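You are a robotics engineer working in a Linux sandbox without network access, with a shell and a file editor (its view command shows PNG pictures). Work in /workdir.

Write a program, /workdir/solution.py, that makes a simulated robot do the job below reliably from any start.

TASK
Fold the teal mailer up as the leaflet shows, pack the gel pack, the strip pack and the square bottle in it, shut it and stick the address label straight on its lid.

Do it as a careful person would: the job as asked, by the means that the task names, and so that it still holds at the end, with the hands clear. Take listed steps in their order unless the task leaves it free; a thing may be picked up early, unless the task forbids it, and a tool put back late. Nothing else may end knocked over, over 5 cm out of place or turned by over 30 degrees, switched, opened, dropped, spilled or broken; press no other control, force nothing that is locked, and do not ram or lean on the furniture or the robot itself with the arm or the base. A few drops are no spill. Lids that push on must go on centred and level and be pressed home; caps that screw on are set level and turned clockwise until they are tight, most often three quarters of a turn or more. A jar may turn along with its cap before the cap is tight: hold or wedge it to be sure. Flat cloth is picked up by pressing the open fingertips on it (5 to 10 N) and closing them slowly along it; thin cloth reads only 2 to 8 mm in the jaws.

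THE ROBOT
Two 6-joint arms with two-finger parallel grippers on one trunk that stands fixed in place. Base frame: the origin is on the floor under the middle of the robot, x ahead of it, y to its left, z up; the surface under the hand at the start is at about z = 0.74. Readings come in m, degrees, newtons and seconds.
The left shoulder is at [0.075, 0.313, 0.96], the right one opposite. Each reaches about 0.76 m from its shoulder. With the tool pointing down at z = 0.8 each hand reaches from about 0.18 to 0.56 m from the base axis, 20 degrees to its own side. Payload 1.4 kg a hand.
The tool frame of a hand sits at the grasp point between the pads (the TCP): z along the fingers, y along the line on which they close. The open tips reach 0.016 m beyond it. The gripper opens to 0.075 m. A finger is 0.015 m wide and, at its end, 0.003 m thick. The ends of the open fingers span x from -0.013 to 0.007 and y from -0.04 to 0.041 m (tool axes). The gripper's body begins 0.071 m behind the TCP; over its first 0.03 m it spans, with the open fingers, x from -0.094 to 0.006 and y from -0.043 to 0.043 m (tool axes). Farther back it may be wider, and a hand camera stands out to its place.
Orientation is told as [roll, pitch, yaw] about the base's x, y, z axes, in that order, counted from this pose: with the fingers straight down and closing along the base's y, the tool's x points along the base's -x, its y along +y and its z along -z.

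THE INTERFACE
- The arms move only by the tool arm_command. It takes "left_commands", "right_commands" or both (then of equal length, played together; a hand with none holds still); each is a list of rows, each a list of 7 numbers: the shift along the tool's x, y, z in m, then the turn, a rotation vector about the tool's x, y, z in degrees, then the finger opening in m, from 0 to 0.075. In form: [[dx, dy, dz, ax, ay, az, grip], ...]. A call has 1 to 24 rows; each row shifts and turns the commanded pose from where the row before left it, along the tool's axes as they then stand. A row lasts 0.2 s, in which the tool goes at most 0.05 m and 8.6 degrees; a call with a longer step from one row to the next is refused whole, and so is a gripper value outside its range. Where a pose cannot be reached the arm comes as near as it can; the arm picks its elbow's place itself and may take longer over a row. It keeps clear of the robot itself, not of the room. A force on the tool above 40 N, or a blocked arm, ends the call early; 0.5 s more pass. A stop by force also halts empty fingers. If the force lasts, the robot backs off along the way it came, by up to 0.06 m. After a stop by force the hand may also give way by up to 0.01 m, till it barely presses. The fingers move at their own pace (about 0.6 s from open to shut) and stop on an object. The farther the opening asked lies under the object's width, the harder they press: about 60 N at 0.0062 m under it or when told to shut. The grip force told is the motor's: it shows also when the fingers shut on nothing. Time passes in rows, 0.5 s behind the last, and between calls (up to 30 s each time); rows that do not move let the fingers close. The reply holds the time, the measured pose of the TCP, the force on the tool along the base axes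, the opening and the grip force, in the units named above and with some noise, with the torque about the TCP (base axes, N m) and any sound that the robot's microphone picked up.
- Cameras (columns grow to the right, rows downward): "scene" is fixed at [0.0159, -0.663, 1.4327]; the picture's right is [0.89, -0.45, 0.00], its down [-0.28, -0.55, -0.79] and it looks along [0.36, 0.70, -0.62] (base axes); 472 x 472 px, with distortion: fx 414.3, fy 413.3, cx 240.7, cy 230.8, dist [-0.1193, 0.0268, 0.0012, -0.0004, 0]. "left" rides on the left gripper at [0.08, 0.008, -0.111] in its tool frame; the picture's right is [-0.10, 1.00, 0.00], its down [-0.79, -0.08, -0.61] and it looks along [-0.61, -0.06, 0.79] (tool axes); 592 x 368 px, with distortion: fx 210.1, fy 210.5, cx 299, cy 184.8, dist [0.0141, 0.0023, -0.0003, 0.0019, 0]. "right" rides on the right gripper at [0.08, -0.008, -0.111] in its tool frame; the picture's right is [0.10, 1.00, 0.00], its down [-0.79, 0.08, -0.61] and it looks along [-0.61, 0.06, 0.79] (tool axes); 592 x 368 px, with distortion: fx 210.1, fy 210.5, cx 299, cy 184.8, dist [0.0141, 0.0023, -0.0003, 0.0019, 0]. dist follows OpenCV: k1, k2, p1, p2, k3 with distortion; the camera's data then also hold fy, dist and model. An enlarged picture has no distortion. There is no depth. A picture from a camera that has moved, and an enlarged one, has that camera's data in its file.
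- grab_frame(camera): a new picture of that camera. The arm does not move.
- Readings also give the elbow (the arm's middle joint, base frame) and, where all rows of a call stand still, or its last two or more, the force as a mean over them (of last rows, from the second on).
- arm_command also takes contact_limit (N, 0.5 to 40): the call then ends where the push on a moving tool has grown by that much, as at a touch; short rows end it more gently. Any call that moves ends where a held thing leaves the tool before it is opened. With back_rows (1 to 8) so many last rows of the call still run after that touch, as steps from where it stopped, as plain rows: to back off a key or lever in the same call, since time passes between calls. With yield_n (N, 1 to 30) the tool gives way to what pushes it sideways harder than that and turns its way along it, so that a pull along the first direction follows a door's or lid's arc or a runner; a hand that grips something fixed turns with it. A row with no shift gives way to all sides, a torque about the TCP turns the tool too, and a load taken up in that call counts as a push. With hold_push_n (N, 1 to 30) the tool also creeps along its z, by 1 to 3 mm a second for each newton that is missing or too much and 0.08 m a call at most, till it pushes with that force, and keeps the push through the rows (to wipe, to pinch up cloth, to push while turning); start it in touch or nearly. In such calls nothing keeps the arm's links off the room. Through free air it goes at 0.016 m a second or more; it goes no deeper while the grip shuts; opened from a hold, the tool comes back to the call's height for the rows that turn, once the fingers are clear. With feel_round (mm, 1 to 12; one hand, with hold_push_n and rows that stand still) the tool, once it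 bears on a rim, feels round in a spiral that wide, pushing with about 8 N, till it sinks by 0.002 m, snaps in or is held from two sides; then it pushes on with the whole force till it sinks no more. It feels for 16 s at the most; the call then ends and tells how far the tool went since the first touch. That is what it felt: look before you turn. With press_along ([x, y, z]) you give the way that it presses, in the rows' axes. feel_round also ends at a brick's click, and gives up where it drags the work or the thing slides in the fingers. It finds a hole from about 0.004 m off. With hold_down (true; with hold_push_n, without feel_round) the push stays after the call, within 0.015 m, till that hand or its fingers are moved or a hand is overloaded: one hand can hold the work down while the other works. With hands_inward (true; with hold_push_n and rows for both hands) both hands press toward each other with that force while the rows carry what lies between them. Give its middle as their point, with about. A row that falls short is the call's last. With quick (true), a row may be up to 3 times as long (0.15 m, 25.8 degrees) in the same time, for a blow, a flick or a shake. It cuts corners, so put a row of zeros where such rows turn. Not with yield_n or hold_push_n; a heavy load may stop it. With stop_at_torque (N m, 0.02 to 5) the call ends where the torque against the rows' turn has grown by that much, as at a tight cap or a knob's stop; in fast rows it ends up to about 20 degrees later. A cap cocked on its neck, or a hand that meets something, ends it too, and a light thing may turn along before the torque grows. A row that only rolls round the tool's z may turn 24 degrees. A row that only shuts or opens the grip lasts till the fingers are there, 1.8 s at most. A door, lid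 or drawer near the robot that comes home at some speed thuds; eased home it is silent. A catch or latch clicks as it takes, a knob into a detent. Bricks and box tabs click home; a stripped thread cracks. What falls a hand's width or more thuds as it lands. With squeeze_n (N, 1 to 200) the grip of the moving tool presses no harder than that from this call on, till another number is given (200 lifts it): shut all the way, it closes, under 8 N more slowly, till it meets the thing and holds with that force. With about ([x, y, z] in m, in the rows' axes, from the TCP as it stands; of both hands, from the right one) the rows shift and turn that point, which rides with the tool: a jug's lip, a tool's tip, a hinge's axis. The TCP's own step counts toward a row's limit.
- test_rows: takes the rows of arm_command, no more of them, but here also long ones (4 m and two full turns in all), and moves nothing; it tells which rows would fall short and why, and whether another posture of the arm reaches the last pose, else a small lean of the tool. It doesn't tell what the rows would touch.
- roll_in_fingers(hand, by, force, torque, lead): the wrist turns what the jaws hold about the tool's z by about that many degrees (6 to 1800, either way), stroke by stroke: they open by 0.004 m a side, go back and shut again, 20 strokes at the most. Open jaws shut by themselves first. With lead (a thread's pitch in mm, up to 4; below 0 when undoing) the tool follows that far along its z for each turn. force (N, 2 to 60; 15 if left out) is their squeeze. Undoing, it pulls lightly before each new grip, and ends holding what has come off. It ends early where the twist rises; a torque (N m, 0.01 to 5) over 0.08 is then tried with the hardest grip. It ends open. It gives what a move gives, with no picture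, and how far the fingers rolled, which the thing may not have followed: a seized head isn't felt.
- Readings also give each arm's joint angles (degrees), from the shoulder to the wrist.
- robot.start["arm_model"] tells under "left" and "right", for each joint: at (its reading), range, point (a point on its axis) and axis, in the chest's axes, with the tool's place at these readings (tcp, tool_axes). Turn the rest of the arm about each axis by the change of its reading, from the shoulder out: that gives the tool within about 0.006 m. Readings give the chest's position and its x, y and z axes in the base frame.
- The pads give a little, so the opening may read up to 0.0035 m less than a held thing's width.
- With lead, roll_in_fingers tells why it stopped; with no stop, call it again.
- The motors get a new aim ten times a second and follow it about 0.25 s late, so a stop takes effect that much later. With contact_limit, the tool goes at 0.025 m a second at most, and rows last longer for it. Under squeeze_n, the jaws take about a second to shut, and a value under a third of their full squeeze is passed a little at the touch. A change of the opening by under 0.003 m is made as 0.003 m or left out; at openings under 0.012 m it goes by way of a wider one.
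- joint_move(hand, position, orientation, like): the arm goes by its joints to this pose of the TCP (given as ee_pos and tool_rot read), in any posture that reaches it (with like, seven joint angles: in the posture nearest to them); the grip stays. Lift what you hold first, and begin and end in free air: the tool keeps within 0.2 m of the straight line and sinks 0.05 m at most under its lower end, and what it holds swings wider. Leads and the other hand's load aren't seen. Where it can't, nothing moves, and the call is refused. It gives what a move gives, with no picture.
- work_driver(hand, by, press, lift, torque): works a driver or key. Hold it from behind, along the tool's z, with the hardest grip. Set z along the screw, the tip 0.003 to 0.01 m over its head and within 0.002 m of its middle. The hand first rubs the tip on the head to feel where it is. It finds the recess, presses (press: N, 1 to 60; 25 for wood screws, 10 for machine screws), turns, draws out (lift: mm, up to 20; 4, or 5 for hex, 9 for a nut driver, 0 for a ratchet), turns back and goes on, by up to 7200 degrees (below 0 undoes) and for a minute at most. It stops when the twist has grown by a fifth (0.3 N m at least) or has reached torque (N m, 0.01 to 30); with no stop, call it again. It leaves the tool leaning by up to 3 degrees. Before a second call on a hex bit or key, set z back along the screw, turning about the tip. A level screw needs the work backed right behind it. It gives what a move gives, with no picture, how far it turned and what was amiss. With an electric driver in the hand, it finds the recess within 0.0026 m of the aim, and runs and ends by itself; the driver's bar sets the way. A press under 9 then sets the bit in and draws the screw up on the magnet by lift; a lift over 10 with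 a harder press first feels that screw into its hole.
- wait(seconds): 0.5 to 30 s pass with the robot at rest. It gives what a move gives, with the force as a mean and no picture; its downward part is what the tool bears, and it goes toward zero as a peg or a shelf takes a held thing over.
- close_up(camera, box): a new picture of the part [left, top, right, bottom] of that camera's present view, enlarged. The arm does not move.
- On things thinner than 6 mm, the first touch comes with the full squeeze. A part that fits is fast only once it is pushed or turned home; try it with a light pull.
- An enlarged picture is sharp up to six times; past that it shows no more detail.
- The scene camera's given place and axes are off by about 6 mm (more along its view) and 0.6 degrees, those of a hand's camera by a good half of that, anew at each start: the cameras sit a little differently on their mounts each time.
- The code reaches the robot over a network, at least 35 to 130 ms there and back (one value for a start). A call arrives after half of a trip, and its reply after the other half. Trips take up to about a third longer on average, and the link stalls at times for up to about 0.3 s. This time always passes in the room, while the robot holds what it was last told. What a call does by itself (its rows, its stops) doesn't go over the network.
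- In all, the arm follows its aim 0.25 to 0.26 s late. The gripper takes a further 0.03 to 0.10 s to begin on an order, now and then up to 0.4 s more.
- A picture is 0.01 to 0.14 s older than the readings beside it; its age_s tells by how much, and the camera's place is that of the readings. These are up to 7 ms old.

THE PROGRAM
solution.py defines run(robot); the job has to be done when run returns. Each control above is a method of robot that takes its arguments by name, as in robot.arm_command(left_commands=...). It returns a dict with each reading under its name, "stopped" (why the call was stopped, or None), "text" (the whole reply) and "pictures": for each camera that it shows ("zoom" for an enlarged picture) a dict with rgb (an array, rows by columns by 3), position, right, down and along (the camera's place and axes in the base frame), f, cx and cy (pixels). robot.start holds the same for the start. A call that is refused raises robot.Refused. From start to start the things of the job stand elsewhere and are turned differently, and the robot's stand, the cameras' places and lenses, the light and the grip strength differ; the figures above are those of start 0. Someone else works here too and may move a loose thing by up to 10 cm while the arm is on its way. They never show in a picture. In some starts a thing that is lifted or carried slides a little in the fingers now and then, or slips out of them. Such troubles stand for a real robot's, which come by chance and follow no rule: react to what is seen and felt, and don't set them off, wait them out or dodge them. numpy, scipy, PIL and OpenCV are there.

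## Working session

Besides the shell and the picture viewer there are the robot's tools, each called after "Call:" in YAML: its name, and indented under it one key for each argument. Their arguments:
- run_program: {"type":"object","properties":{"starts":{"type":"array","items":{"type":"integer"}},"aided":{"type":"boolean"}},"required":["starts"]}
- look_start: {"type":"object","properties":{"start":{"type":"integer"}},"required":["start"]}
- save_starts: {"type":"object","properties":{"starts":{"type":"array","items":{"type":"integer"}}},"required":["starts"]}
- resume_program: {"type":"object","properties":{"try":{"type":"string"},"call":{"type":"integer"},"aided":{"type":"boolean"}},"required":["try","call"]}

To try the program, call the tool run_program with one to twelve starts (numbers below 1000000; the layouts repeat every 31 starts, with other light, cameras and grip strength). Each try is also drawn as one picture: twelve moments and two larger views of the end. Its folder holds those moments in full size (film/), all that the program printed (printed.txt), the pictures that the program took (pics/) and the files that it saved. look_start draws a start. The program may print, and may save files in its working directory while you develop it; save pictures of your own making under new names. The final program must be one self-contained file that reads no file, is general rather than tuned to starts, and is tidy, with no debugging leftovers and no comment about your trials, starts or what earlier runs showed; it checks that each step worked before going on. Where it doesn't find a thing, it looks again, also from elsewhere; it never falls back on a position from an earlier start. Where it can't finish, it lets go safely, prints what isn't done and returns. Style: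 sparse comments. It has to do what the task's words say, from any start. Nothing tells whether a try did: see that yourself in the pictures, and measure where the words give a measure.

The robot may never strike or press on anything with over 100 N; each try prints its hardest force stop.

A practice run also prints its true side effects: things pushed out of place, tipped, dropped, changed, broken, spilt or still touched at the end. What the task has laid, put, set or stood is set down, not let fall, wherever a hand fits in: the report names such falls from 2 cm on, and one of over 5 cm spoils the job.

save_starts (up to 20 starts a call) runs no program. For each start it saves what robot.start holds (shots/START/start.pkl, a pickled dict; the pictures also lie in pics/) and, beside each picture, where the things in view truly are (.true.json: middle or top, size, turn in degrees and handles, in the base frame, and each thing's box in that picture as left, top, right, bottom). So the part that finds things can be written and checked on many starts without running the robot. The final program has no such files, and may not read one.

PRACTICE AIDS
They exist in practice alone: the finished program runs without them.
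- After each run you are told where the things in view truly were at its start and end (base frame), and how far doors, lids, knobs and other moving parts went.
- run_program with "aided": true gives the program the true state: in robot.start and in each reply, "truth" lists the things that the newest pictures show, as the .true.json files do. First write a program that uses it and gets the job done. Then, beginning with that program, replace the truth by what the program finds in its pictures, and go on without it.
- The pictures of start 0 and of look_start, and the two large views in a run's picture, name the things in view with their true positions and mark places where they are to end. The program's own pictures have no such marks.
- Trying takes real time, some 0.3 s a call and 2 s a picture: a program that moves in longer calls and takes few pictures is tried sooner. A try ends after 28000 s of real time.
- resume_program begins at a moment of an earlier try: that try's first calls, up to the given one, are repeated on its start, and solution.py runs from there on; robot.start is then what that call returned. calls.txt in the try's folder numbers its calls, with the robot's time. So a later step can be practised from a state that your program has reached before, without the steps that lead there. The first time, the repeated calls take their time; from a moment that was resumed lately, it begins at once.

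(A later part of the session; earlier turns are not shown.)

```bash
cd /workdir && cat src/d_things.py src/e_job.py | grep -v '^BLOB' | cut -c1-220
```

```text
# ---------------------------------------------------------------- seeing the other things

GEL, STRIPS, BOTTLE, LABEL = 'gel pack', 'strip pack', 'square bottle', 'address label'
SIZES = {GEL: vec(90, 48, 17), STRIPS: vec(85, 36, 17), BOTTLE: vec(85, 30, 30), LABEL: vec(92, 92, 0)}
FEEDER_TOP = 75.0
# What fills a thing's outline, and a colour that covers at least this share of a part of it.
LOOKS = {GEL: ('thing', 'blue', block((-45, 45), (-24, 24), (0,)), 0.35),
         STRIPS: ('thing', 'yellow', block((-42, 42), (-18, 18), (0,)), 0.15),
         BOTTLE: ('thing', 'blue', block((26, 42), (-10, 10), (0,)), 0.5),
         LABEL: ('white', 'dark', block((-50, 50), (54, 90), (0,)), 0.8)}


def corners_of(name, margin=0):
    x, y, z = SIZES[name]
    return block((-x / 2 - margin, x / 2 + margin), (-y / 2 - margin, y / 2 + margin), (0, z))


def morph(mask, operation, size):
    return cv2.morphologyEx(mask.astype('u1'), operation, cv2.getStructuringElement(cv2.MORPH_ELLIPSE, (size, size))) > 0


def climb(score, count, steps=(4, 2, 1, 0.4)):
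    """Offsets that raise the score as far as ever smaller steps can."""
    x = np.zeros(count)
    best = score(x)
    for step in steps:
        for _ in range(12):
            value, tried = max(((score(x + d), x + d) for d in np.vstack([np.eye(count), -np.eye(count)]) * step),
                               key=lambda pair: pair[0])
            if value <= best:
                break
            best, x = value, tried
    return x


class Finder:
    """Finds things by their colours, which are judged against the table's."""

    def __init__(self, sight):
        self.sight, self.tints = sight, {}

    def sort_pixels(self, shot):
        shot.T = self.sight.camera_of(shot, self.sight.x)
        shot.masked = self.sight.hand_mask(shot, 9)
        rgb = cv2.blur(shot.rgb, (3, 3)) + 6
        uv = np.mgrid[4:rgb.shape[1]:8, 4:rgb.shape[0]:8].reshape(2, -1).T
        (x, y, _), (r, g, b) = shot.on_level(uv, TABLE).T, rgb[uv[:, 1], uv[:, 0]].T
        bare = (shot.rays(uv)[:, 2] < 0) & (abs(x - 500) < 150) & (abs(y) < 550) & (r > 1.1 * b) & (b > 0.55 * r) & (g > 80)
        if bare.sum() > 150 or shot.camera not in self.tints and bare.any():
            self.tints[shot.camera] = np.median(np.c_[r, g, b][bare], 0)
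        r, g, b = cv2.split(np.log(rgb / self.tints.get(shot.camera, (190, 175, 150))).astype('f4'))
        table = (abs(b - r) < 0.11) & (abs(b - g) < 0.11) & (g > -0.8)
        teal = (g - r > 0.45) & (b - g < 0.38)
        shot.kinds = {'table': morph(table, cv2.MORPH_OPEN, 5), 'thing': morph(~(table | teal), cv2.MORPH_OPEN, 5),
                      'blue': (b - g > 0.38) & (b - r > 0.55), 'yellow': g - b > 0.3, 'dark': (g < -0.7) & ~teal,
                      'white': morph(morph((b - r > 0.11) & (g - r < 0.3) & (g > -0.3), cv2.MORPH_OPEN, 3),
                                     cv2.MORPH_CLOSE, 9)}

    def from_above(self, shots, height, *kinds):
        """For each kind of pixel, how much of it the pictures show at the cells of a level."""
        sums, total = np.zeros((len(kinds), *GRID.shape[:2]), 'f4'), 1e-12
        for shot in shots:
            uv, ray = shot.project(GRID + Z * height), shot.T[:3, 3] - GRID - Z * height
            weight = shot.within(uv) * (1 - sample(shot.masked, uv)) * ray[..., 2] ** 2 / (ray ** 2).sum(2) ** 2
            sums += [weight * sample(shot.kinds[kind].astype('f4'), uv) for kind in kinds]
            total = total + weight
        return sums / total

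    def search(self, name, shots, allowed, known):
        """How well the thing shows at its best place among the allowed cells, and that place."""
        filling, colour, part, share = LOOKS[name]
        low = FEEDER_TOP if name == LABEL else 0
        filled, coloured = self.from_above(shots, low + 0.7 * SIZES[name][2], filling, colour)
        for other, place in known.items():
            if other != name:
                near = (abs(apply(inv(place), GRID)[..., :2]) < SIZES[other][:2] / 2 + 2).all(2)
                filled[near] = coloured[near] = 0

        def scores(yaw):
            inner, outer = ([corners_of(name, margin)] for margin in (6, 14))
            rim = stencil(outer, yaw)
            hole = stencil(inner, yaw)
            rim -= np.pad(hole, (len(rim) - len(hole)) // 2)
            return (allowed * mean_under(filled, stencil([corners_of(name, -3)], yaw)) * (1 - mean_under(filled, rim))
                    * np.minimum(1, mean_under(coloured, stencil([part], yaw)) / share))

        score, place = best_place(scores, 10)
        return score, shifted(place, Z * low)

    def refine(self, name, shots, place, free=(0, 1, 5), points=None):
        """Moves the thing's outline onto its pixels, by these of its shifts and turns."""
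        points = corners_of(name) if points is None else points
        values = [(2 * shot.kinds[LOOKS[name][0]] - 1) * (1 - shot.masked) for shot in shots]

        def moved(offsets):
            x = np.zeros(6)
            x[list(free)] = offsets
            return place @ pose(x[:3], turn(x[3:]))

        def score(offsets):
            total = 0
            for shot, value in zip(shots, values):
                mask = np.zeros(value.shape, 'u1')
                uv = np.clip(shot.project(apply(moved(offsets), points)), -2000, 2000)
                cv2.fillConvexPoly(mask, cv2.convexHull((uv * 16).astype('i4')), 1, shift=4)
                total += cv2.mean(value, mask)[0] * cv2.countNonZero(mask)
            return total

        return moved(climb(score, len(free)))

    def free_table(self, shots):
        """The x of the table's near edge, and points along the other borders of its free part."""
        bare = morph(np.any([self.from_above([shot], 0, 'table')[0] > 0.9 for shot in shots], 0), cv2.MORPH_OPEN, 5)
        starts = GRID[(bare & (GRID[..., 0] > 160)).argmax(0), 0, 0]
        edge = np.median(starts[abs(abs(GRID[0, :, 1]) - 400) < 130])
        card = apply(self.sight.place, np.vstack(list(POINTS.values())))
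        covered = np.zeros(bare.shape, bool)
        covered[tuple(((card - GRID[0, 0])[:, :2] / CELL).astype(int).T)] = True
        _, parts = cv2.connectedComponents(morph(bare | covered, cv2.MORPH_CLOSE, 21).astype('u1'))
        free = parts == np.bincount(parts[covered]).argmax()
        return edge, GRID[morph(free, cv2.MORPH_DILATE, 3) & ~free & (GRID[..., 0] > edge + 30)][::3]


# ---------------------------------------------------------------- planning moves

def hand(p, yaw, lean=0.0, toward=None):
    """Fingertips at p, the sloping side of the fingers toward yaw, the tips leaning toward a bearing."""
    toward = yaw if toward is None else toward
    return pose(p, turn(vec(sin(toward), -cos(toward), 0) * lean) @ turn(Z * yaw) @ DOWN)


def sided(s, T):
    """A hand's pose in the mailer's frame, mirrored where s is -1."""
    return np.diag([s, 1, 1, 1]) @ T @ np.diag([1, s, 1, 1])


def backed(T, d):
    return T @ pose((0, 0, -d))


def in_reach(arm, T):
    """The pose, drawn toward the shoulder as far as the arm needs."""
    inward = unit((vec(60, 300 * arm.side, 0) - T[:3, 3]) * (1, 1, 0))
    return next((E for d in range(0, 200, 8) if arm.room(E := shifted(T, inward * d)) > 6), T)


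def joint_line(arm, A, B):
    a, b = inverse(arm.side, A)[0], inverse(arm.side, B)[0]
    n = int(max(np.linalg.norm(A[:3, 3] - B[:3, 3]) / 28, abs(a - b).max() / 12)) + 1
    swept = [forward(arm.side, a + t * (b - a)) for t in np.arange(1, n) / n]
    straight = [pose(p, T) for p, T in zip(np.linspace(A[:3, 3], B[:3, 3], n + 1)[1:], swept)]
    return (straight if all(arm.room(T) > 1 for T in straight) else swept) + [B]


class Mover:
    # The room wanted: to joint limits, the table, the trunk, things from casing and fingers, and the other arm.
    ROOM = vec(6, 12, 20, 12, 5, 20)
    edge = 0.0

    def __init__(self, robot):
        self.robot = robot
        self.body = Body(robot)
        self.left, self.right = self.body.left, self.body.right
        self.sight = Sight(robot, self.body)
        self.finder = Finder(self.sight)
        self.places, self.things, self.cards = {}, {}, {}

    def other(self, arm):
        return self.left if arm is self.right else self.right

    def go(self, arm, *path, **options):
        return self.body.move({arm: list(path)}, **options)

    def rest_pose(self, arm):
        return hand((300, 290 * arm.side, 940), -45 * arm.side, 25)

    def way(self, v, s=1):
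        return self.sight.place[:3, :3] @ (vec(*v) * (s, 1, 1))

    def card(self, changes):
        """Points on each panel after these changes to the folds and the place."""
        folds = {**self.sight.folds, **changes}
        place = folds.pop('place', self.sight.place)
        key = tuple(folds.values())
        if key not in self.cards:
            if len(self.cards) > 300:
                self.cards.clear()
            self.cards[key] = {name: apply(T, POINTS[name]) for name, T in frames(folds).items()}
        return {name: apply(place, points) for name, points in self.cards[key].items()}

    def obstacles(self, changes):
        return {name: p[p[:, 2] > TABLE + 8] for name, p in {**self.card(changes), **self.things}.items()}

    def crowding(self, changes):
        """How far the mailer would fall short of room to the things, the trunk and the table's edge."""
        card = np.vstack(list(self.card(changes).values()))[::3]
        gaps = [cKDTree(points).query(card, distance_upper_bound=60)[0].min() for points in self.things.values()]
        gaps += [card[:, 0].min() - 150, apply(changes['place'], block((-70, 70), (-54, 54), (0,)))[:, 0].min() - self.edge + 15]
        return np.maximum(0, 1 - np.array(gaps) / 25)

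    def postures(self, arm, aim=None):
        """Where the arm is and, if it pushes, where it is commanded to be."""
        aim = aim or Aim(arm.goal, arm.grip, arm.push)
        poses = [aim.T] + ([bent(arm.side, aim.T, aim.push)] if np.linalg.norm(aim.push) > 3 else [])
        return [Posture(arm.side, T, aim.grip) for T in poses]

    def room(self, scenes):
        """The room of each hand in each scene (arm -> aim); an arm that is left out stays where it is."""
        present, found = {arm: self.postures(arm) for arm in (self.left, self.right)}, []
        for scene in scenes:
            placed = {**present, **{arm: self.postures(arm, aim) for arm, aim in scene.items()}}
            apart = min(a.gap(b) for a in placed[self.left] for b in placed[self.right])
            parts = self.obstacles({k: v for aim in scene.values() for k, v in aim.folds.items()})
            for arm, aim in scene.items():
                me = placed[arm][0]
                firm, soft = (np.vstack([NOTHING] + [p for name, p in parts.items() if (name in aim.touch) == touched])
                              for touched in (False, True))
                casing, finger = hand_gaps(aim.T, aim.grip, firm)
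                found.append((min(arm.room(p.T) for p in placed[arm]), me.table_gap(),
                              min(p.trunk_gap() for p in placed[arm]),
                              min(casing, hand_gaps(aim.T, aim.grip, soft)[0], me.link_gap(firm), me.link_gap(soft)),
                              finger, apart))
        return np.array(found)

    def wants(self, scenes):
        """How far the scenes fall short of the room wanted."""
        flips = 0
        for arm in (self.left, self.right):
            joints = [inverse(arm.side, scene[arm].T)[0][5] for scene in scenes if arm in scene]
            flips += (abs(np.diff(joints)) > 170).sum()
        moved = [self.crowding(aim.folds) for scene in scenes for aim in scene.values() if 'place' in aim.folds]
        return np.r_[np.ravel(moved), np.maximum(0, 1 - self.room(scenes) / self.ROOM).ravel(), 10.0 * flips]

    def plan(self, make, usual, spread, choices=((),)):
        """Values near the usual ones, after one of the choices, for which the scenes from make have room."""
        def cost(choice, values):
            return np.square(self.wants(make(*choice, *values))).sum()

        found = []
        for choice in sorted(choices, key=lambda choice: cost(choice, usual)):
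            values = search(lambda values: self.wants(make(*choice, *values)), usual, spread)
            found.append((cost(choice, values), (*choice, *values)))
            if found[-1][0] < 0.3:
                break
        best = min(found)[1]
        least = self.room(make(*best)).min(0)
        log('plan', make.__name__, np.round(best), least.round(), min(found)[0], why(self, make(*best)))
        if (least < (0, -2, -5, -4, -4, -8)).any():
            raise NoRoom('the hands have no room')
        return best

    def plan_scenes(self, make, *ranges):
        return make(*self.plan(make, *ranges))

    def route(self, arm, T, grip):
        """A clear way from where the hand is to T."""
        A, best = arm.goal, (np.inf, None)
        for rise, out in [(0, 0)] + [(r, o) for o in (0, 70, 150) for r in (30, 70, 120, 180, 240)]:
            tops = [pose((*E[:2, 3], max(E[2, 3], min(A[2, 3], T[2, 3]) + rise)), E) for E in (A, T)]
            tops = [shifted(E, (-out / 3, out * arm.side, 0)) for E in tops] if rise else []
            stops = [A, *tops, T]
            aims = [Aim(E, grip) for P, Q in zip(stops, stops[1:]) for E in joint_line(arm, P, Q)]
            cost = (rise + out) / 500 + 3 * np.square(self.wants([{arm: aim} for aim in aims])[:-7]).sum()
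            if cost < best[0]:
                best = cost, aims
            if best[0] < 0.3 + rise / 500:
                break
        if best[0] > 2:
            log('route', arm.name, best[0], self.room([{arm: aim} for aim in best[1]]).min(0).round(), len(best[1]), why(self, [{arm: aim} for aim in best[1]]))
        return best[1]

    def travel(self, arm, aim, *then, **options):
        if arm.strayed:
            self.body.jump(arm, arm.at)
        return self.go(arm, *self.route(arm, aim.T, aim.grip), *then, **options)

    def park(self, arm):
        self.travel(arm, Aim(self.rest_pose(arm), arm.grip), speed=200)

    def overview(self, arms):
        """Pictures of the table from above, ending in the rest pose."""
        shots = []
        for x, z, lean in ((300, 1010, 0), (470, 1000, 18), (None, None, None)):
            self.body.move({arm: [Aim(hand((x, 300 * arm.side, z), 0, lean) if x else self.rest_pose(arm), 0)]
                            for arm in arms}, speed=200, rest=1)
            shots += [self.sight.shoot(arm.name) for arm in arms]
        return shots

    def note_thing(self, name, place):
        self.places[name] = place
        if name == LABEL:
            self.things[name] = solid(place @ pose((0, 25, -FEEDER_TOP / 2)), (120, 143, FEEDER_TOP), 15)
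        else:
            self.things[name] = solid(place @ pose(Z * SIZES[name][2] / 2), SIZES[name])

    def find(self, name, shots, near=None, reach=140):
        """Looks for a thing in the pictures, on its side of the table or near a place."""
        x, y, _ = np.moveaxis(GRID, 2, 0)
        allowed = (x > self.edge) & (x < 820) & (abs(y) < 600) & ((y < -100) if name == LABEL else (y > -50))
        if near is not None:
            allowed = np.hypot(x - near[0, 3], y - near[1, 3]) < reach
        score, place = self.finder.search(name, shots, allowed, self.places)
        if score > 0.45:
            self.note_thing(name, self.finder.refine(name, shots, place))
        log('find', name, score, off(name, self.places.get(name)))
        return score > 0.45

    def survey(self):
        arms = self.left, self.right
        shots = self.overview(arms) + [self.sight.shoot('scene')]
        log('blank', self.sight.find_blank(shots[-3:]))
        for shot in shots[::-1][:3]:
            log('fit', self.sight.fit([shot], (24, 18, 12, 8, 5, 3, 3)))
        for arm in arms:
            self.calibrate(arm)
        for shot in shots:
            self.finder.sort_pixels(shot)
        keep_shots(self, 'survey', shots)
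        self.edge, self.things['border'] = self.finder.free_table(shots)
        far = self.things['border'][(self.things['border'][:, 0] > self.edge + 300) & (abs(self.things['border'][:, 1]) < 450)]
        self.things['leaflet'] = np.vstack([far + (0.3 * z, 0, z) for z in range(15, 200, 25)])
        log('edge', self.edge, far[:, 0].min(), err(self))
        for name in SIZES:
            if not self.find(name, [shot for shot in shots if shot.camera == ('right' if name == LABEL else 'left')]):
                raise Failure(f'the {name} is not to be seen')

    def calibrate(self, arm):
        centre, s, tips = apply(self.sight.place, (0, 40, 0)), arm.side, False
        ahead = bearing(centre - (60, 300 * s, 0))
        for back, height, yaw, lean, toward in ((60, 110, 0, 25, 0), (30, 70, -60, 25, -40), (10, 60, 0, 15, 0),
                                                (50, 70, 70, 25, 50)):
            p = centre + (-back * cos(ahead), -back * sin(ahead), height)
            self.go(arm, Aim(in_reach(arm, hand(p, ahead + s * yaw, lean, ahead + s * toward)), 0 if tips else 75), rest=1)
            tips = tips or self.sight.see_fingertips(arm)
            log('calib', tips, self.sight.fit([self.sight.shoot(arm.name)], (14, 10, 6, 4, 3)))
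        self.go(arm, Aim(self.rest_pose(arm), 0))
```

```bash
cd /workdir && cat src/g_lid.py src/h_pack.py src/j_label.py
```

```text
# ---------------------------------------------------------------- the lid

class Comb:
    """A hand that comes over a crease: one fingertip folds the panel toward the other, which stays behind the lid."""

    def __init__(self, name, flip, along, slant):
        self.name, self.flip, self.along, self.slant = name, flip, along, slant

    def aim(self, frame, angle, radius, tilt, width, back=0, **folds):
        _, at, out, _ = PANELS[self.name]
        side = abs(np.cross(out, Z))
        inward, closing = Z * cos(angle) - out * sin(angle), Z * cos(tilt) + out * sin(tilt)
        z = (Z * sin(tilt) - out * cos(tilt)) * cos(self.slant) - side * sin(self.slant)
        tip = at + side * self.along + radius * (out * cos(angle) + Z * sin(angle)) - HALF * inward
        tip = tip - closing * (width / 2 + 3 * (inward @ closing > 0))
        T = frame @ pose(tip, np.c_[np.cross(self.flip * closing, z), self.flip * closing, z])
        return Aim(backed(T, back), width, frame[:3, :3] @ inward, {**folds, self.name: max(0, angle)},
                   family('lid') if angle > -10 else ())


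class Closer(Folder):
    # The fold, the fingertip's distance from the crease, the hand's tilt and its opening.
    WING = np.array([(-25, 35, 15, 14), (5, 33, 15, 14), (45, 31, 12, 30), (90, 30, 5, 50), (125, 30, 0, 44),
                     (155, 31, 0, 27), (176, 31, 0, 7)], float)
    FLAP = np.array([(-22, 45, 15, 24), (5, 44, 15, 24), (45, 42, 15, 44), (85, 38, 25, 58), (113, 35, 35, 50)], float)
    AJAR, CORNER = 18, 38

    def lid_frame(self, angle):
        return self.sight.place @ frames({'back': self.sight.folds['back'], 'lid': angle})['lid']

    def hold_lid(self, arm, frame, inset, widths):
        """Checks the pinch on the lid and presses the mailer down with it; from now on the hand tells where the lid is."""
        if not widths[0] < arm.width < widths[1]:
            raise Failure('the fingers have missed the lid')
        frame = frame @ pose(Z * (apply(inv(frame), arm.at[:3, 3])[2] - HALF - inset))
        self.anchor = arm.name, inv(arm.at) @ frame
        self.go(arm, Aim(arm.at, 0, -Z * 12), rest=1)

    def held_lid(self):
        """Renews the mailer's place and the lid's fold from the hand that holds the lid."""
        name, offset = self.anchor
        T = getattr(self, name).at
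        normal, (x, _, z) = (T @ offset)[:3, 2], inv(offset)[:3, 3]
        angle, yaw = np.degrees(np.arcsin(-normal[2])), bearing(normal) + 90
        on_lid = T[:3, 3] - normal * (z - HALF)
        across = 54 - (on_lid[2] - TABLE - 58 - HALF) * np.tan(np.radians(angle))
        self.sight.expect_place(flat(*(on_lid - turn(Z * yaw) @ (x, across, 0))[:2], yaw), 4)
        self.sight.expect('back', 90, 1)
        self.sight.expect('lid', angle, 3)
        return self.lid_frame(angle)

    def comb_aim(self, comb, table, stage, frame, **more):
        return comb.aim(frame, *(np.interp(stage, 10 * np.arange(len(table)), column) for column in table.T), **more)

    def take_lid(self, arm):
        s, place = arm.side, self.sight.place

        def taking(flip, along, slant):
            pinch = Pinch('lid', flip, -s * along, 86, -s * slant)
            return [{arm: pinch.aim(place, {'back': self.sight.folds['back'], 'lid': 0}, 40, back=back)} for back in (75, 0)]

        before, there = (scene[arm] for scene in self.plan_scenes(taking, (55, 35), (20, 25), SIGNS[1]))
        self.travel(arm, before, there)
        self.go(arm, Aim(there.T, 0), rest=3)
        self.hold_lid(arm, self.lid_frame(0), 0, (1, 4.5))

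    def fold_wing(self, s):
        """Folds a wing flat on the lid and keeps both pinched."""
        arm, upright = self.arm_at(s), self.held_lid()

        def combing(*stance):
            comb = Comb(('wing', s), *stance)
            aims = [self.comb_aim(comb, self.WING, stage, upright, back=back) for stage, back in ((0, 40), (0, 0), (30, 0), (60, 0))]
            if s < 0:
                aims.append(self.comb_aim(comb, self.WING, 60, self.lid_frame(self.AJAR), lid=self.AJAR, flap=116))
                aims[-1].touch = ['lid', comb.name]
            return [{arm: aim} for aim in aims]

        def aim_at(stage):
            return self.comb_aim(comb, self.WING, stage, self.held_lid())

        stance = self.plan(combing, (162, 35), (12, 20), SIGNS[1])
        comb = Comb(('wing', s), *stance)
        self.travel(arm, combing(*stance)[0][arm], aim_at(0).T)
        effort = 3
        for stages in ((12, 16), (20, 25, 30), (40, 50)):
            effort = self.steer(arm, aim_at, stages, effort, 7)
            snap(self, f'wing{stages[-1]}', (arm.name,), arm=arm)
        self.go(arm, Aim(arm.goal, 0), Aim(aim_at(60).T, 0), rest=3)
        snap(self, 'squeezed', (arm.name,), arm=arm)
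        self.sight.expect(('wing', s), 172, 3)
        self.hold_lid(arm, self.held_lid(), 2, (3.5, 11))
        self.held_lid()
        log(err(self))

    def leave_wing(self, s):
        arm = self.arm_at(s)
        self.go(arm, Aim(arm.at, 0), Aim(arm.at, 24), rest=2)
        ahead = self.way((0, -1, 0))
        self.go(arm, Aim(shifted(backed(arm.goal, 15), ahead * 12), 50), Aim(shifted(backed(arm.goal, 50), ahead * 20), 70),
                Aim(shifted(backed(arm.goal, 95), ahead * 20), 70), speed=80)
        self.sight.expect(('wing', s), 101, 5)
        snap(self, 'wing', (arm.name,), arm=arm)

    def corner_aim(self, comb, lid):
        """The corner of lid and flap, held between the fingertips and pushed toward the table."""
        aim = comb.aim(self.lid_frame(lid), *self.FLAP[-1, :3], self.CORNER, lid=lid)
        slope = np.clip(lid - 30, 0, 20)
        aim.push = self.way((0, sin(slope), -cos(slope)))
        return aim

    def fold_flap(self):
        arm, holder = self.right, self.left
        grasp = inv(self.held_lid()) @ holder.at
        self.go(holder, *[Aim(self.lid_frame(a) @ grasp, 0, -Z * 12) for a in (self.AJAR / 2, self.AJAR)], speed=60, rest=1)
        ajar = self.held_lid()
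        snap(self, 'ajar', ('right',), arm=self.left)

        def aim_at(stage):
            return self.comb_aim(comb, self.FLAP, stage, self.held_lid())

        def combing(*stance):
            comb = Comb('flap', *stance)
            aims = [self.comb_aim(comb, self.FLAP, k, ajar, back=back) for k, back in ((0, 20), (0, 0), (40, 0))]
            return [{arm: aim} for aim in aims] + [{arm: self.corner_aim(comb, 68), holder: Aim(self.rest_pose(holder), 0)}]

        stance = self.plan(combing, (20, 15), (25, 25), SIGNS[1])
        comb = Comb('flap', *stance)
        self.travel(arm, combing(*stance)[0][arm], aim_at(0).T)
        effort = 6
        for stages in ((12, 16), (20, 25), (30, 35), (40,)):
            effort = self.steer(arm, aim_at, stages, effort, 11)
            snap(self, f'flap{stages[-1]}', (arm.name,), arm=arm)
            log(err(self))
        self.sight.expect('flap', 112, 4)
        corner = self.corner_aim(comb, self.sight.folds['lid'])
        self.go(arm, Aim(corner.T, corner.grip, arm.push), speed=20, rest=2)
        self.go(arm, Aim(corner.T, corner.grip, corner.push * 6))
        snap(self, 'corner', (arm.name,), arm=arm)
        return comb

    def shut(self, comb):
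        arm = self.right
        for lid, effort in zip((28, 36, 44, 52, 58, 64, 69), (6.5, 6.5, 6, 5, 4.5, 4, 3.5)):
            aim = self.corner_aim(comb, lid)
            self.go(arm, Aim(aim.T, aim.grip, aim.push * effort), speed=90)
            snap(self, f'lid{lid}', ('left',), arm=arm)
        save(self, 'tucked')
        start = self.corner_aim(comb, 69)
        for lid, lean, width, push in ((69, 17, 58, 4), (72, 34, 75, 4), (81, 34, 75, 5), (90, 34, 75, 6), (90, 34, 75, 10)):
            R = turn(self.way(-X) * lean) @ start.T[:3, :3]
            tip = apply(self.lid_frame(lid), (comb.along, 183, -1))
            self.go(arm, Aim(pose(tip + R[:, 1] * comb.flip * width / 2, R), width, -Z * push), speed=50, rest=1)
            snap(self, f'down{lid}', ('left',), arm=arm)
        self.robot.wait(seconds=10)
        self.go(arm, shifted(arm.goal, Z * 60), rest=3)
        snap(self, 'free', ('scene', 'left'), arm=arm)

    def close(self):
        self.look(self.left, self.right, moved=6)
        self.take_side(1)
        self.set_tray(flat(max(self.edge + 50, 390), 0, -90))
        save(self, 'square')
        self.take_lid(self.left)
        self.fold_wing(1)
        self.let_go(self.left, 40, 75)
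        self.fold_wing(-1)
        self.leave_wing(1)
        save(self, 'wings')
        comb = self.fold_flap()
        self.leave_wing(-1)
        self.shut(comb)


# ---------------------------------------------------------------- the things to pack

# Where each lies in the mailer, and how the hand leans as it sets it down.
SLOTS = {GEL: (flat(-24, -5, 0, 3), -4), STRIPS: (flat(-26, -5, 0, 20), -4), BOTTLE: (flat(46, 3, 90, 3), 38)}
CLEAR_FROM = 335


def grasp(name, place, flip, lean):
    """The fingertips across a thing that lies at this place."""
    height = SIZES[name][2]
    tip = max(6, height / 2 - 4)
    return place @ hand((cos(flip) * (0.65 * height - tip) * np.tan(np.radians(lean)), 0, tip), flip, lean)


class Packer(Closer):
    def pick_aims(self, name, place, *stance):
        T, wide = grasp(name, place, *stance), min(75, SIZES[name][1] + 30)
        return [Aim(in_reach(self.left, backed(T, 75)), wide), Aim(T, wide, touch=(name,)),
                Aim(shifted(T, Z * 38), SIZES[name][1], touch=(name,))]

    def holds(self, name):
        return -5 < self.left.width - SIZES[name][1] < 3

    def spot(self, name):
        """Looks again from where the left hand is; tells whether the thing still lies where it was."""
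        arm, old = self.left, self.places[name]
        shot = self.sight.shoot(arm.name)
        self.finder.sort_pixels(shot)
        keep_shots(self, 'spot', [shot])
        if not self.find(name, [shot], old):
            self.park(arm)
            shots = self.overview([arm])
            for shot in shots:
                self.finder.sort_pixels(shot)
            if not self.find(name, shots):
                raise Failure(f'the {name} is not to be seen')
            return False
        change = inv(old) @ self.places[name]
        if abs(bearing(change[:, 0])) > 90:
            self.note_thing(name, self.places[name] @ flat(0, 0, 180, 0))
        return np.linalg.norm(change[:2, 3]) < 20 and abs(wrap(bearing(change[:, 0]), 180)) < 15

    def pick(self, name, *stance):
        arm = self.left
        self.travel(arm, self.pick_aims(name, self.places[name], *stance)[0], rest=1)
        if not self.spot(name):
            return False
        above, there, lifted = self.pick_aims(name, self.places[name], *stance)
        self.go(arm, Aim(backed(there.T, 35), there.grip), there, speed=90, rest=1)
        self.go(arm, Aim(there.T, 0), rest=6, squeeze_n=10)
        log('picked', name, arm.width, state(self, arm))
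        if self.holds(name):
            self.go(arm, Aim(lifted.T, 0), speed=80)
        if not self.holds(name):
            self.go(arm, Aim(arm.goal, there.grip), above, squeeze_n=200)
            return False
        del self.things[name]
        return True

    def put_down(self, name, place, T, play):
        """Lowers the held thing till it rests, lets go and draws back."""
        arm = self.left
        self.go(arm, shifted(T, Z * 10), speed=70, rest=1)
        kept = self.holds(name)
        self.go(arm, Aim(T, 0, -Z * 1.5), speed=25, rest=1)
        self.go(arm, Aim(T, SIZES[name][1] + play), rest=3, squeeze_n=200)
        self.go(arm, backed(T, 30), backed(T, 85), speed=90)
        self.note_thing(name, place)
        return kept

    def in_the_way(self, name):
        place = self.places[name]
        return self.things[name][:, 1].min() < CLEAR_FROM or np.hypot(place[0, 3] - 60, place[1, 3] - 300) > 510

    def free_spots(self, name):
        """Places beside the work, the nearest first."""
        others = cKDTree(np.vstack([points for other, points in self.things.items() if other != name])[:, :2])
        spots, start = [], self.places[name]
        for x, y, yaw in block(np.arange(max(self.edge + 45, 290), 540, 15), np.arange(380, 520, 15), range(0, 360, 30)):
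            spot = flat(x, y, yaw)
            corners = apply(spot, corners_of(name))
            if corners[:, 1].min() > CLEAR_FROM + 15 and corners[:, 0].min() > self.edge + 15 and np.hypot(x - 60, y - 300) < 490:
                gap = others.query(solid(spot, SIZES[name], 25)[:, :2])[0].min()
                spots.append((np.linalg.norm((spot - start)[:2, 3]) / 5 + abs(wrap(yaw - bearing(start[:, 0]))) / 4
                              + 10 * max(0, 45 - gap) - y / 4, x, y, yaw))
        return [flat(*spot[1:]) for spot in sorted(spots)]

    def pull_near(self, name):
        """Hooks the shut fingertips behind a thing that lies too far out to be grasped, and draws it nearer."""
        arm = self.left

        def pulling(side, yaw, lean, beyond):
            place = self.places[name]
            out = unit((place[:3, 3] - (60, 300, 0)) * (1, 1, 0))
            across = place[:3, 1] * np.sign(place[:3, 1] @ out)
            T = hand(place[:3, 3] + across * (SIZES[name][1] / 2 + beyond) + Z * 7, bearing(out) + side * yaw, lean, bearing(out))
            drawn = shifted(T, -unit(across + out) * (beyond + 60))
            over = shifted(T, Z * (SIZES[name][2] + 8) - out * 10)
            return [{arm: aim} for aim in (Aim(in_reach(arm, backed(over, 50)), 0), Aim(over, 0), Aim(T, 0),
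                                           Aim(drawn, 0, touch=(name,)), Aim(shifted(drawn, Z * 55 + out * 5), 0, touch=(name,)))]

        stance = self.plan(pulling, (40, 42, 32), (50, 20, 22), SIGNS[1])
        self.travel(arm, pulling(*stance)[0][arm], rest=1)
        if self.spot(name):
            self.go(arm, *[scene[arm] for scene in pulling(*stance)[1:]], speed=70, rest=1)
            self.go(arm, in_reach(arm, backed(arm.goal, 50)), rest=1)
            self.note_thing(name, shifted(self.places[name], unit((vec(60, 300, TABLE) - self.places[name][:3, 3])) * 55))
            self.spot(name)

    def set_aside(self, name):
        arm = self.left
        for _ in range(7):
            if not self.in_the_way(name):
                return
            spots = self.free_spots(name)

            def moving(k, flip, lean):
                return [{arm: aim} for place in (self.places[name], spots[k]) for aim in self.pick_aims(name, place, flip, lean)]

            try:
                k, *stance = self.plan(moving, (10,), (40,), [(k, flip) for k in (0, 3, 10, 30) for flip in (0, 180)])
            except NoRoom:
                self.pull_near(name)
                continue
            if self.pick(name, *stance):
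                _, there, lifted = self.pick_aims(name, spots[k], *stance)
                self.go(arm, *joint_line(arm, arm.goal, lifted.T), speed=120)
                if not self.put_down(name, spots[k], there.T, 25):
                    self.spot(name)
        raise Failure(f'the {name} cannot be moved aside')

    def slot_aims(self, name, lean, **changes):
        T, width = grasp(name, changes.get('place', self.sight.place) @ SLOTS[name][0], 0, lean), SIZES[name][1]
        return [Aim(shifted(T, Z * 70), width, folds=changes), Aim(T, width, folds=changes, touch=[*SLOTS, *NAMES])]

    def pack(self, name):
        arm, (slot, lean) = self.left, SLOTS[name]

        def packing(flip, lean):
            aims = self.pick_aims(name, self.places[name], flip, lean) + self.slot_aims(name, lean)
            return [{arm: aim} for aim in aims]

        for _ in range(4):
            flip, lean = self.plan(packing, (lean,), (6,), ((0,), (180,)))
            if self.pick(name, flip, lean):
                self.look(self.right, moved=6)
                over, T = (aim.T for aim in self.slot_aims(name, lean))
                beside, before = (pose(apply(self.sight.place, (x, y, over[2, 3] - TABLE)), over)
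                                  for x, y in ((-265, 50), (-190, -25)))
                self.go(arm, *joint_line(arm, arm.goal, in_reach(arm, shifted(arm.goal, Z * 35))), speed=120)
                self.travel(arm, Aim(beside, 0), before, over, speed=120, rest=1)
                keep_shots(self, 'over', [self.sight.shoot('left'), self.sight.shoot('right')])
                snap(self, 'over', ('left', 'right'), arm=arm)
                self.go(arm, backed(T, 30), speed=70)
                kept = self.put_down(name, self.sight.place @ slot, T, 8)
                keep_shots(self, 'packed', [self.sight.shoot('left'), self.sight.shoot('right')])
                snap(self, 'packed', ('left',), arm=arm)
                log('packed', name, off(name, self.places[name]))
                self.go(arm, shifted(before, Z * 15), shifted(beside, Z * 15))
                if kept:
                    return
                self.spot(name)
        raise Failure(f'the {name} cannot be packed')

    def fill(self):
        def filling(*there):
            away = Aim(self.rest_pose(self.right), 0)
            scenes = [{self.left: self.slot_aims(name, lean, place=flat(*there))[1], self.right: away}
                      for name, (_, lean) in SLOTS.items()]
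            return scenes + [{self.right: self.holding(flat(*there))}]

        self.set_tray(flat(*self.plan(filling, (max(self.edge + 50, 385), 10, -50), (30, 60, 15))))
        save(self, 'tray')
        for name in SLOTS:
            self.pack(name)
        self.park(self.left)
        for name in SLOTS:
            del self.things[name]


# ---------------------------------------------------------------- the label

LID_TOP = 58.5


class Corner:
    """A pinch on a corner of the label's free edge. The label's y runs from that edge to the top of the text."""

    def __init__(self, side, flip, slant, bend):
        self.side, self.flip, self.slant, self.bend = side, flip, slant, bend

    def aim(self, label, grip=0, back=0, bend=None, shift=(0, 0)):
        R = turn(X * -(self.bend if bend is None else bend))
        y, z = R @ Z * self.flip, R @ vec(-sin(self.slant), cos(self.slant), 0)
        tip = vec(33 * self.side, shift[0] - 15, shift[1]) - R @ Y * 16
        return Aim(backed(label @ pose(tip, np.c_[np.cross(y, z), y, z]), back), grip, touch=(LABEL, 'lid'))

    def reaching(self, label, back):
        """The open fingers level with the label's free edge."""
        aim = self.aim(label, 28, shift=(0, -16 * sin(self.bend)))
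        aim.T = shifted(aim.T, label[:3, :3] @ vec(sin(self.slant), -cos(self.slant), 0) * back)
        return aim

    def peeling(self, label):
        return [self.aim(label, bend=max(bend, self.bend), shift=shift)
                for bend, shift in ((45, (0, 3)), (55, (10, 22)), (55, (25, 50)), (50, (30, 85)))]

    def sloping(self, label, height):
        """The label held straight, its far edge this high over where it is to lie."""
        return self.aim(shifted(label, Z * height) @ about(Y * 46, X * -self.bend), bend=0)


class Labeller(Packer):
    def stick_label(self):
        arm, helper, label = self.right, self.left, self.label
        lid = self.sight.place @ pose(Z * LID_TOP)

        def labelling(*stance):
            corner = Corner(*stance)
            return [{arm: aim} for aim in (corner.reaching(label, 45), corner.reaching(label, 0), corner.peeling(label)[-1],
                                           corner.sloping(lid, 15), corner.aim(lid, 12), corner.aim(lid, 12, 45))]

        corner = Corner(*self.plan(labelling, (20, 30), (50, 14), [(s, f) for s in (1, -1) for f in (1, -1)]))

        def helping(yaw, lean, toward, height):
            T = hand(apply(lid, (-15 * corner.side, 15, 0)), yaw, lean, toward)
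            return [{helper: Aim(backed(T, height), 0), arm: corner.sloping(lid, 15)},
                    {helper: Aim(T, 0, -Z * 6, touch=('lid',)), arm: corner.aim(lid, 12, 20)}]

        watching, pressing = (scene[helper] for scene in self.plan_scenes(helping, (-45, 20, -45, 90), (60, 20, 60, 20)))
        self.travel(helper, watching)
        self.travel(arm, corner.reaching(label, 45), rest=2)
        self.pic('before', label, ('right',))
        self.go(arm, corner.reaching(label, 0), speed=60, rest=2)
        self.go(arm, corner.aim(label, shift=(0, -3)), rest=3)
        for aim in corner.peeling(label):
            self.go(arm, aim, speed=30)
            self.pic('peel', label, ('left',))
        self.travel(arm, corner.sloping(lid, 50), corner.sloping(lid, 15), speed=100, rest=2)
        self.pic('hover', lid, ('scene', 'left', 'right'))
        save(self, 'hover')
        self.go(arm, corner.sloping(lid, 0), speed=25, rest=2)
        self.pic('touch', lid, ('left',))
        self.go(arm, corner.aim(lid, shift=(0, 1)), speed=25, rest=2)
        self.pic('laid', lid, ('left',))
        self.go(helper, backed(pressing.T, 12), rest=1)
        self.go(helper, pressing.T, pressing, speed=30)
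        self.go(arm, corner.aim(lid, 12, shift=(0, 6)), rest=3)
        self.pic('open', lid, ('left',))
        self.go(arm, corner.aim(lid, 12, 45, shift=(0, 6)), speed=40)
        self.pic('out', lid, ('left',))
        self.park(arm)
        self.go(helper, backed(pressing.T, 15), speed=60)
        for y in (1, 0, -1):
            for x in (-1, 0, 1)[::1 if y else -1]:
                T = pose(apply(lid, (31 * x, 31 * y, 0)), pressing.T)
                self.go(helper, shifted(T, Z * 12), T, Aim(T, 0, -Z * 6), Aim(T, 0, -Z * 6), T, shifted(T, Z * 12), speed=60)
        self.go(helper, watching, rest=2)
        self.pic('done', lid, ('left', 'scene'))


class Job(Labeller):
    pass
```

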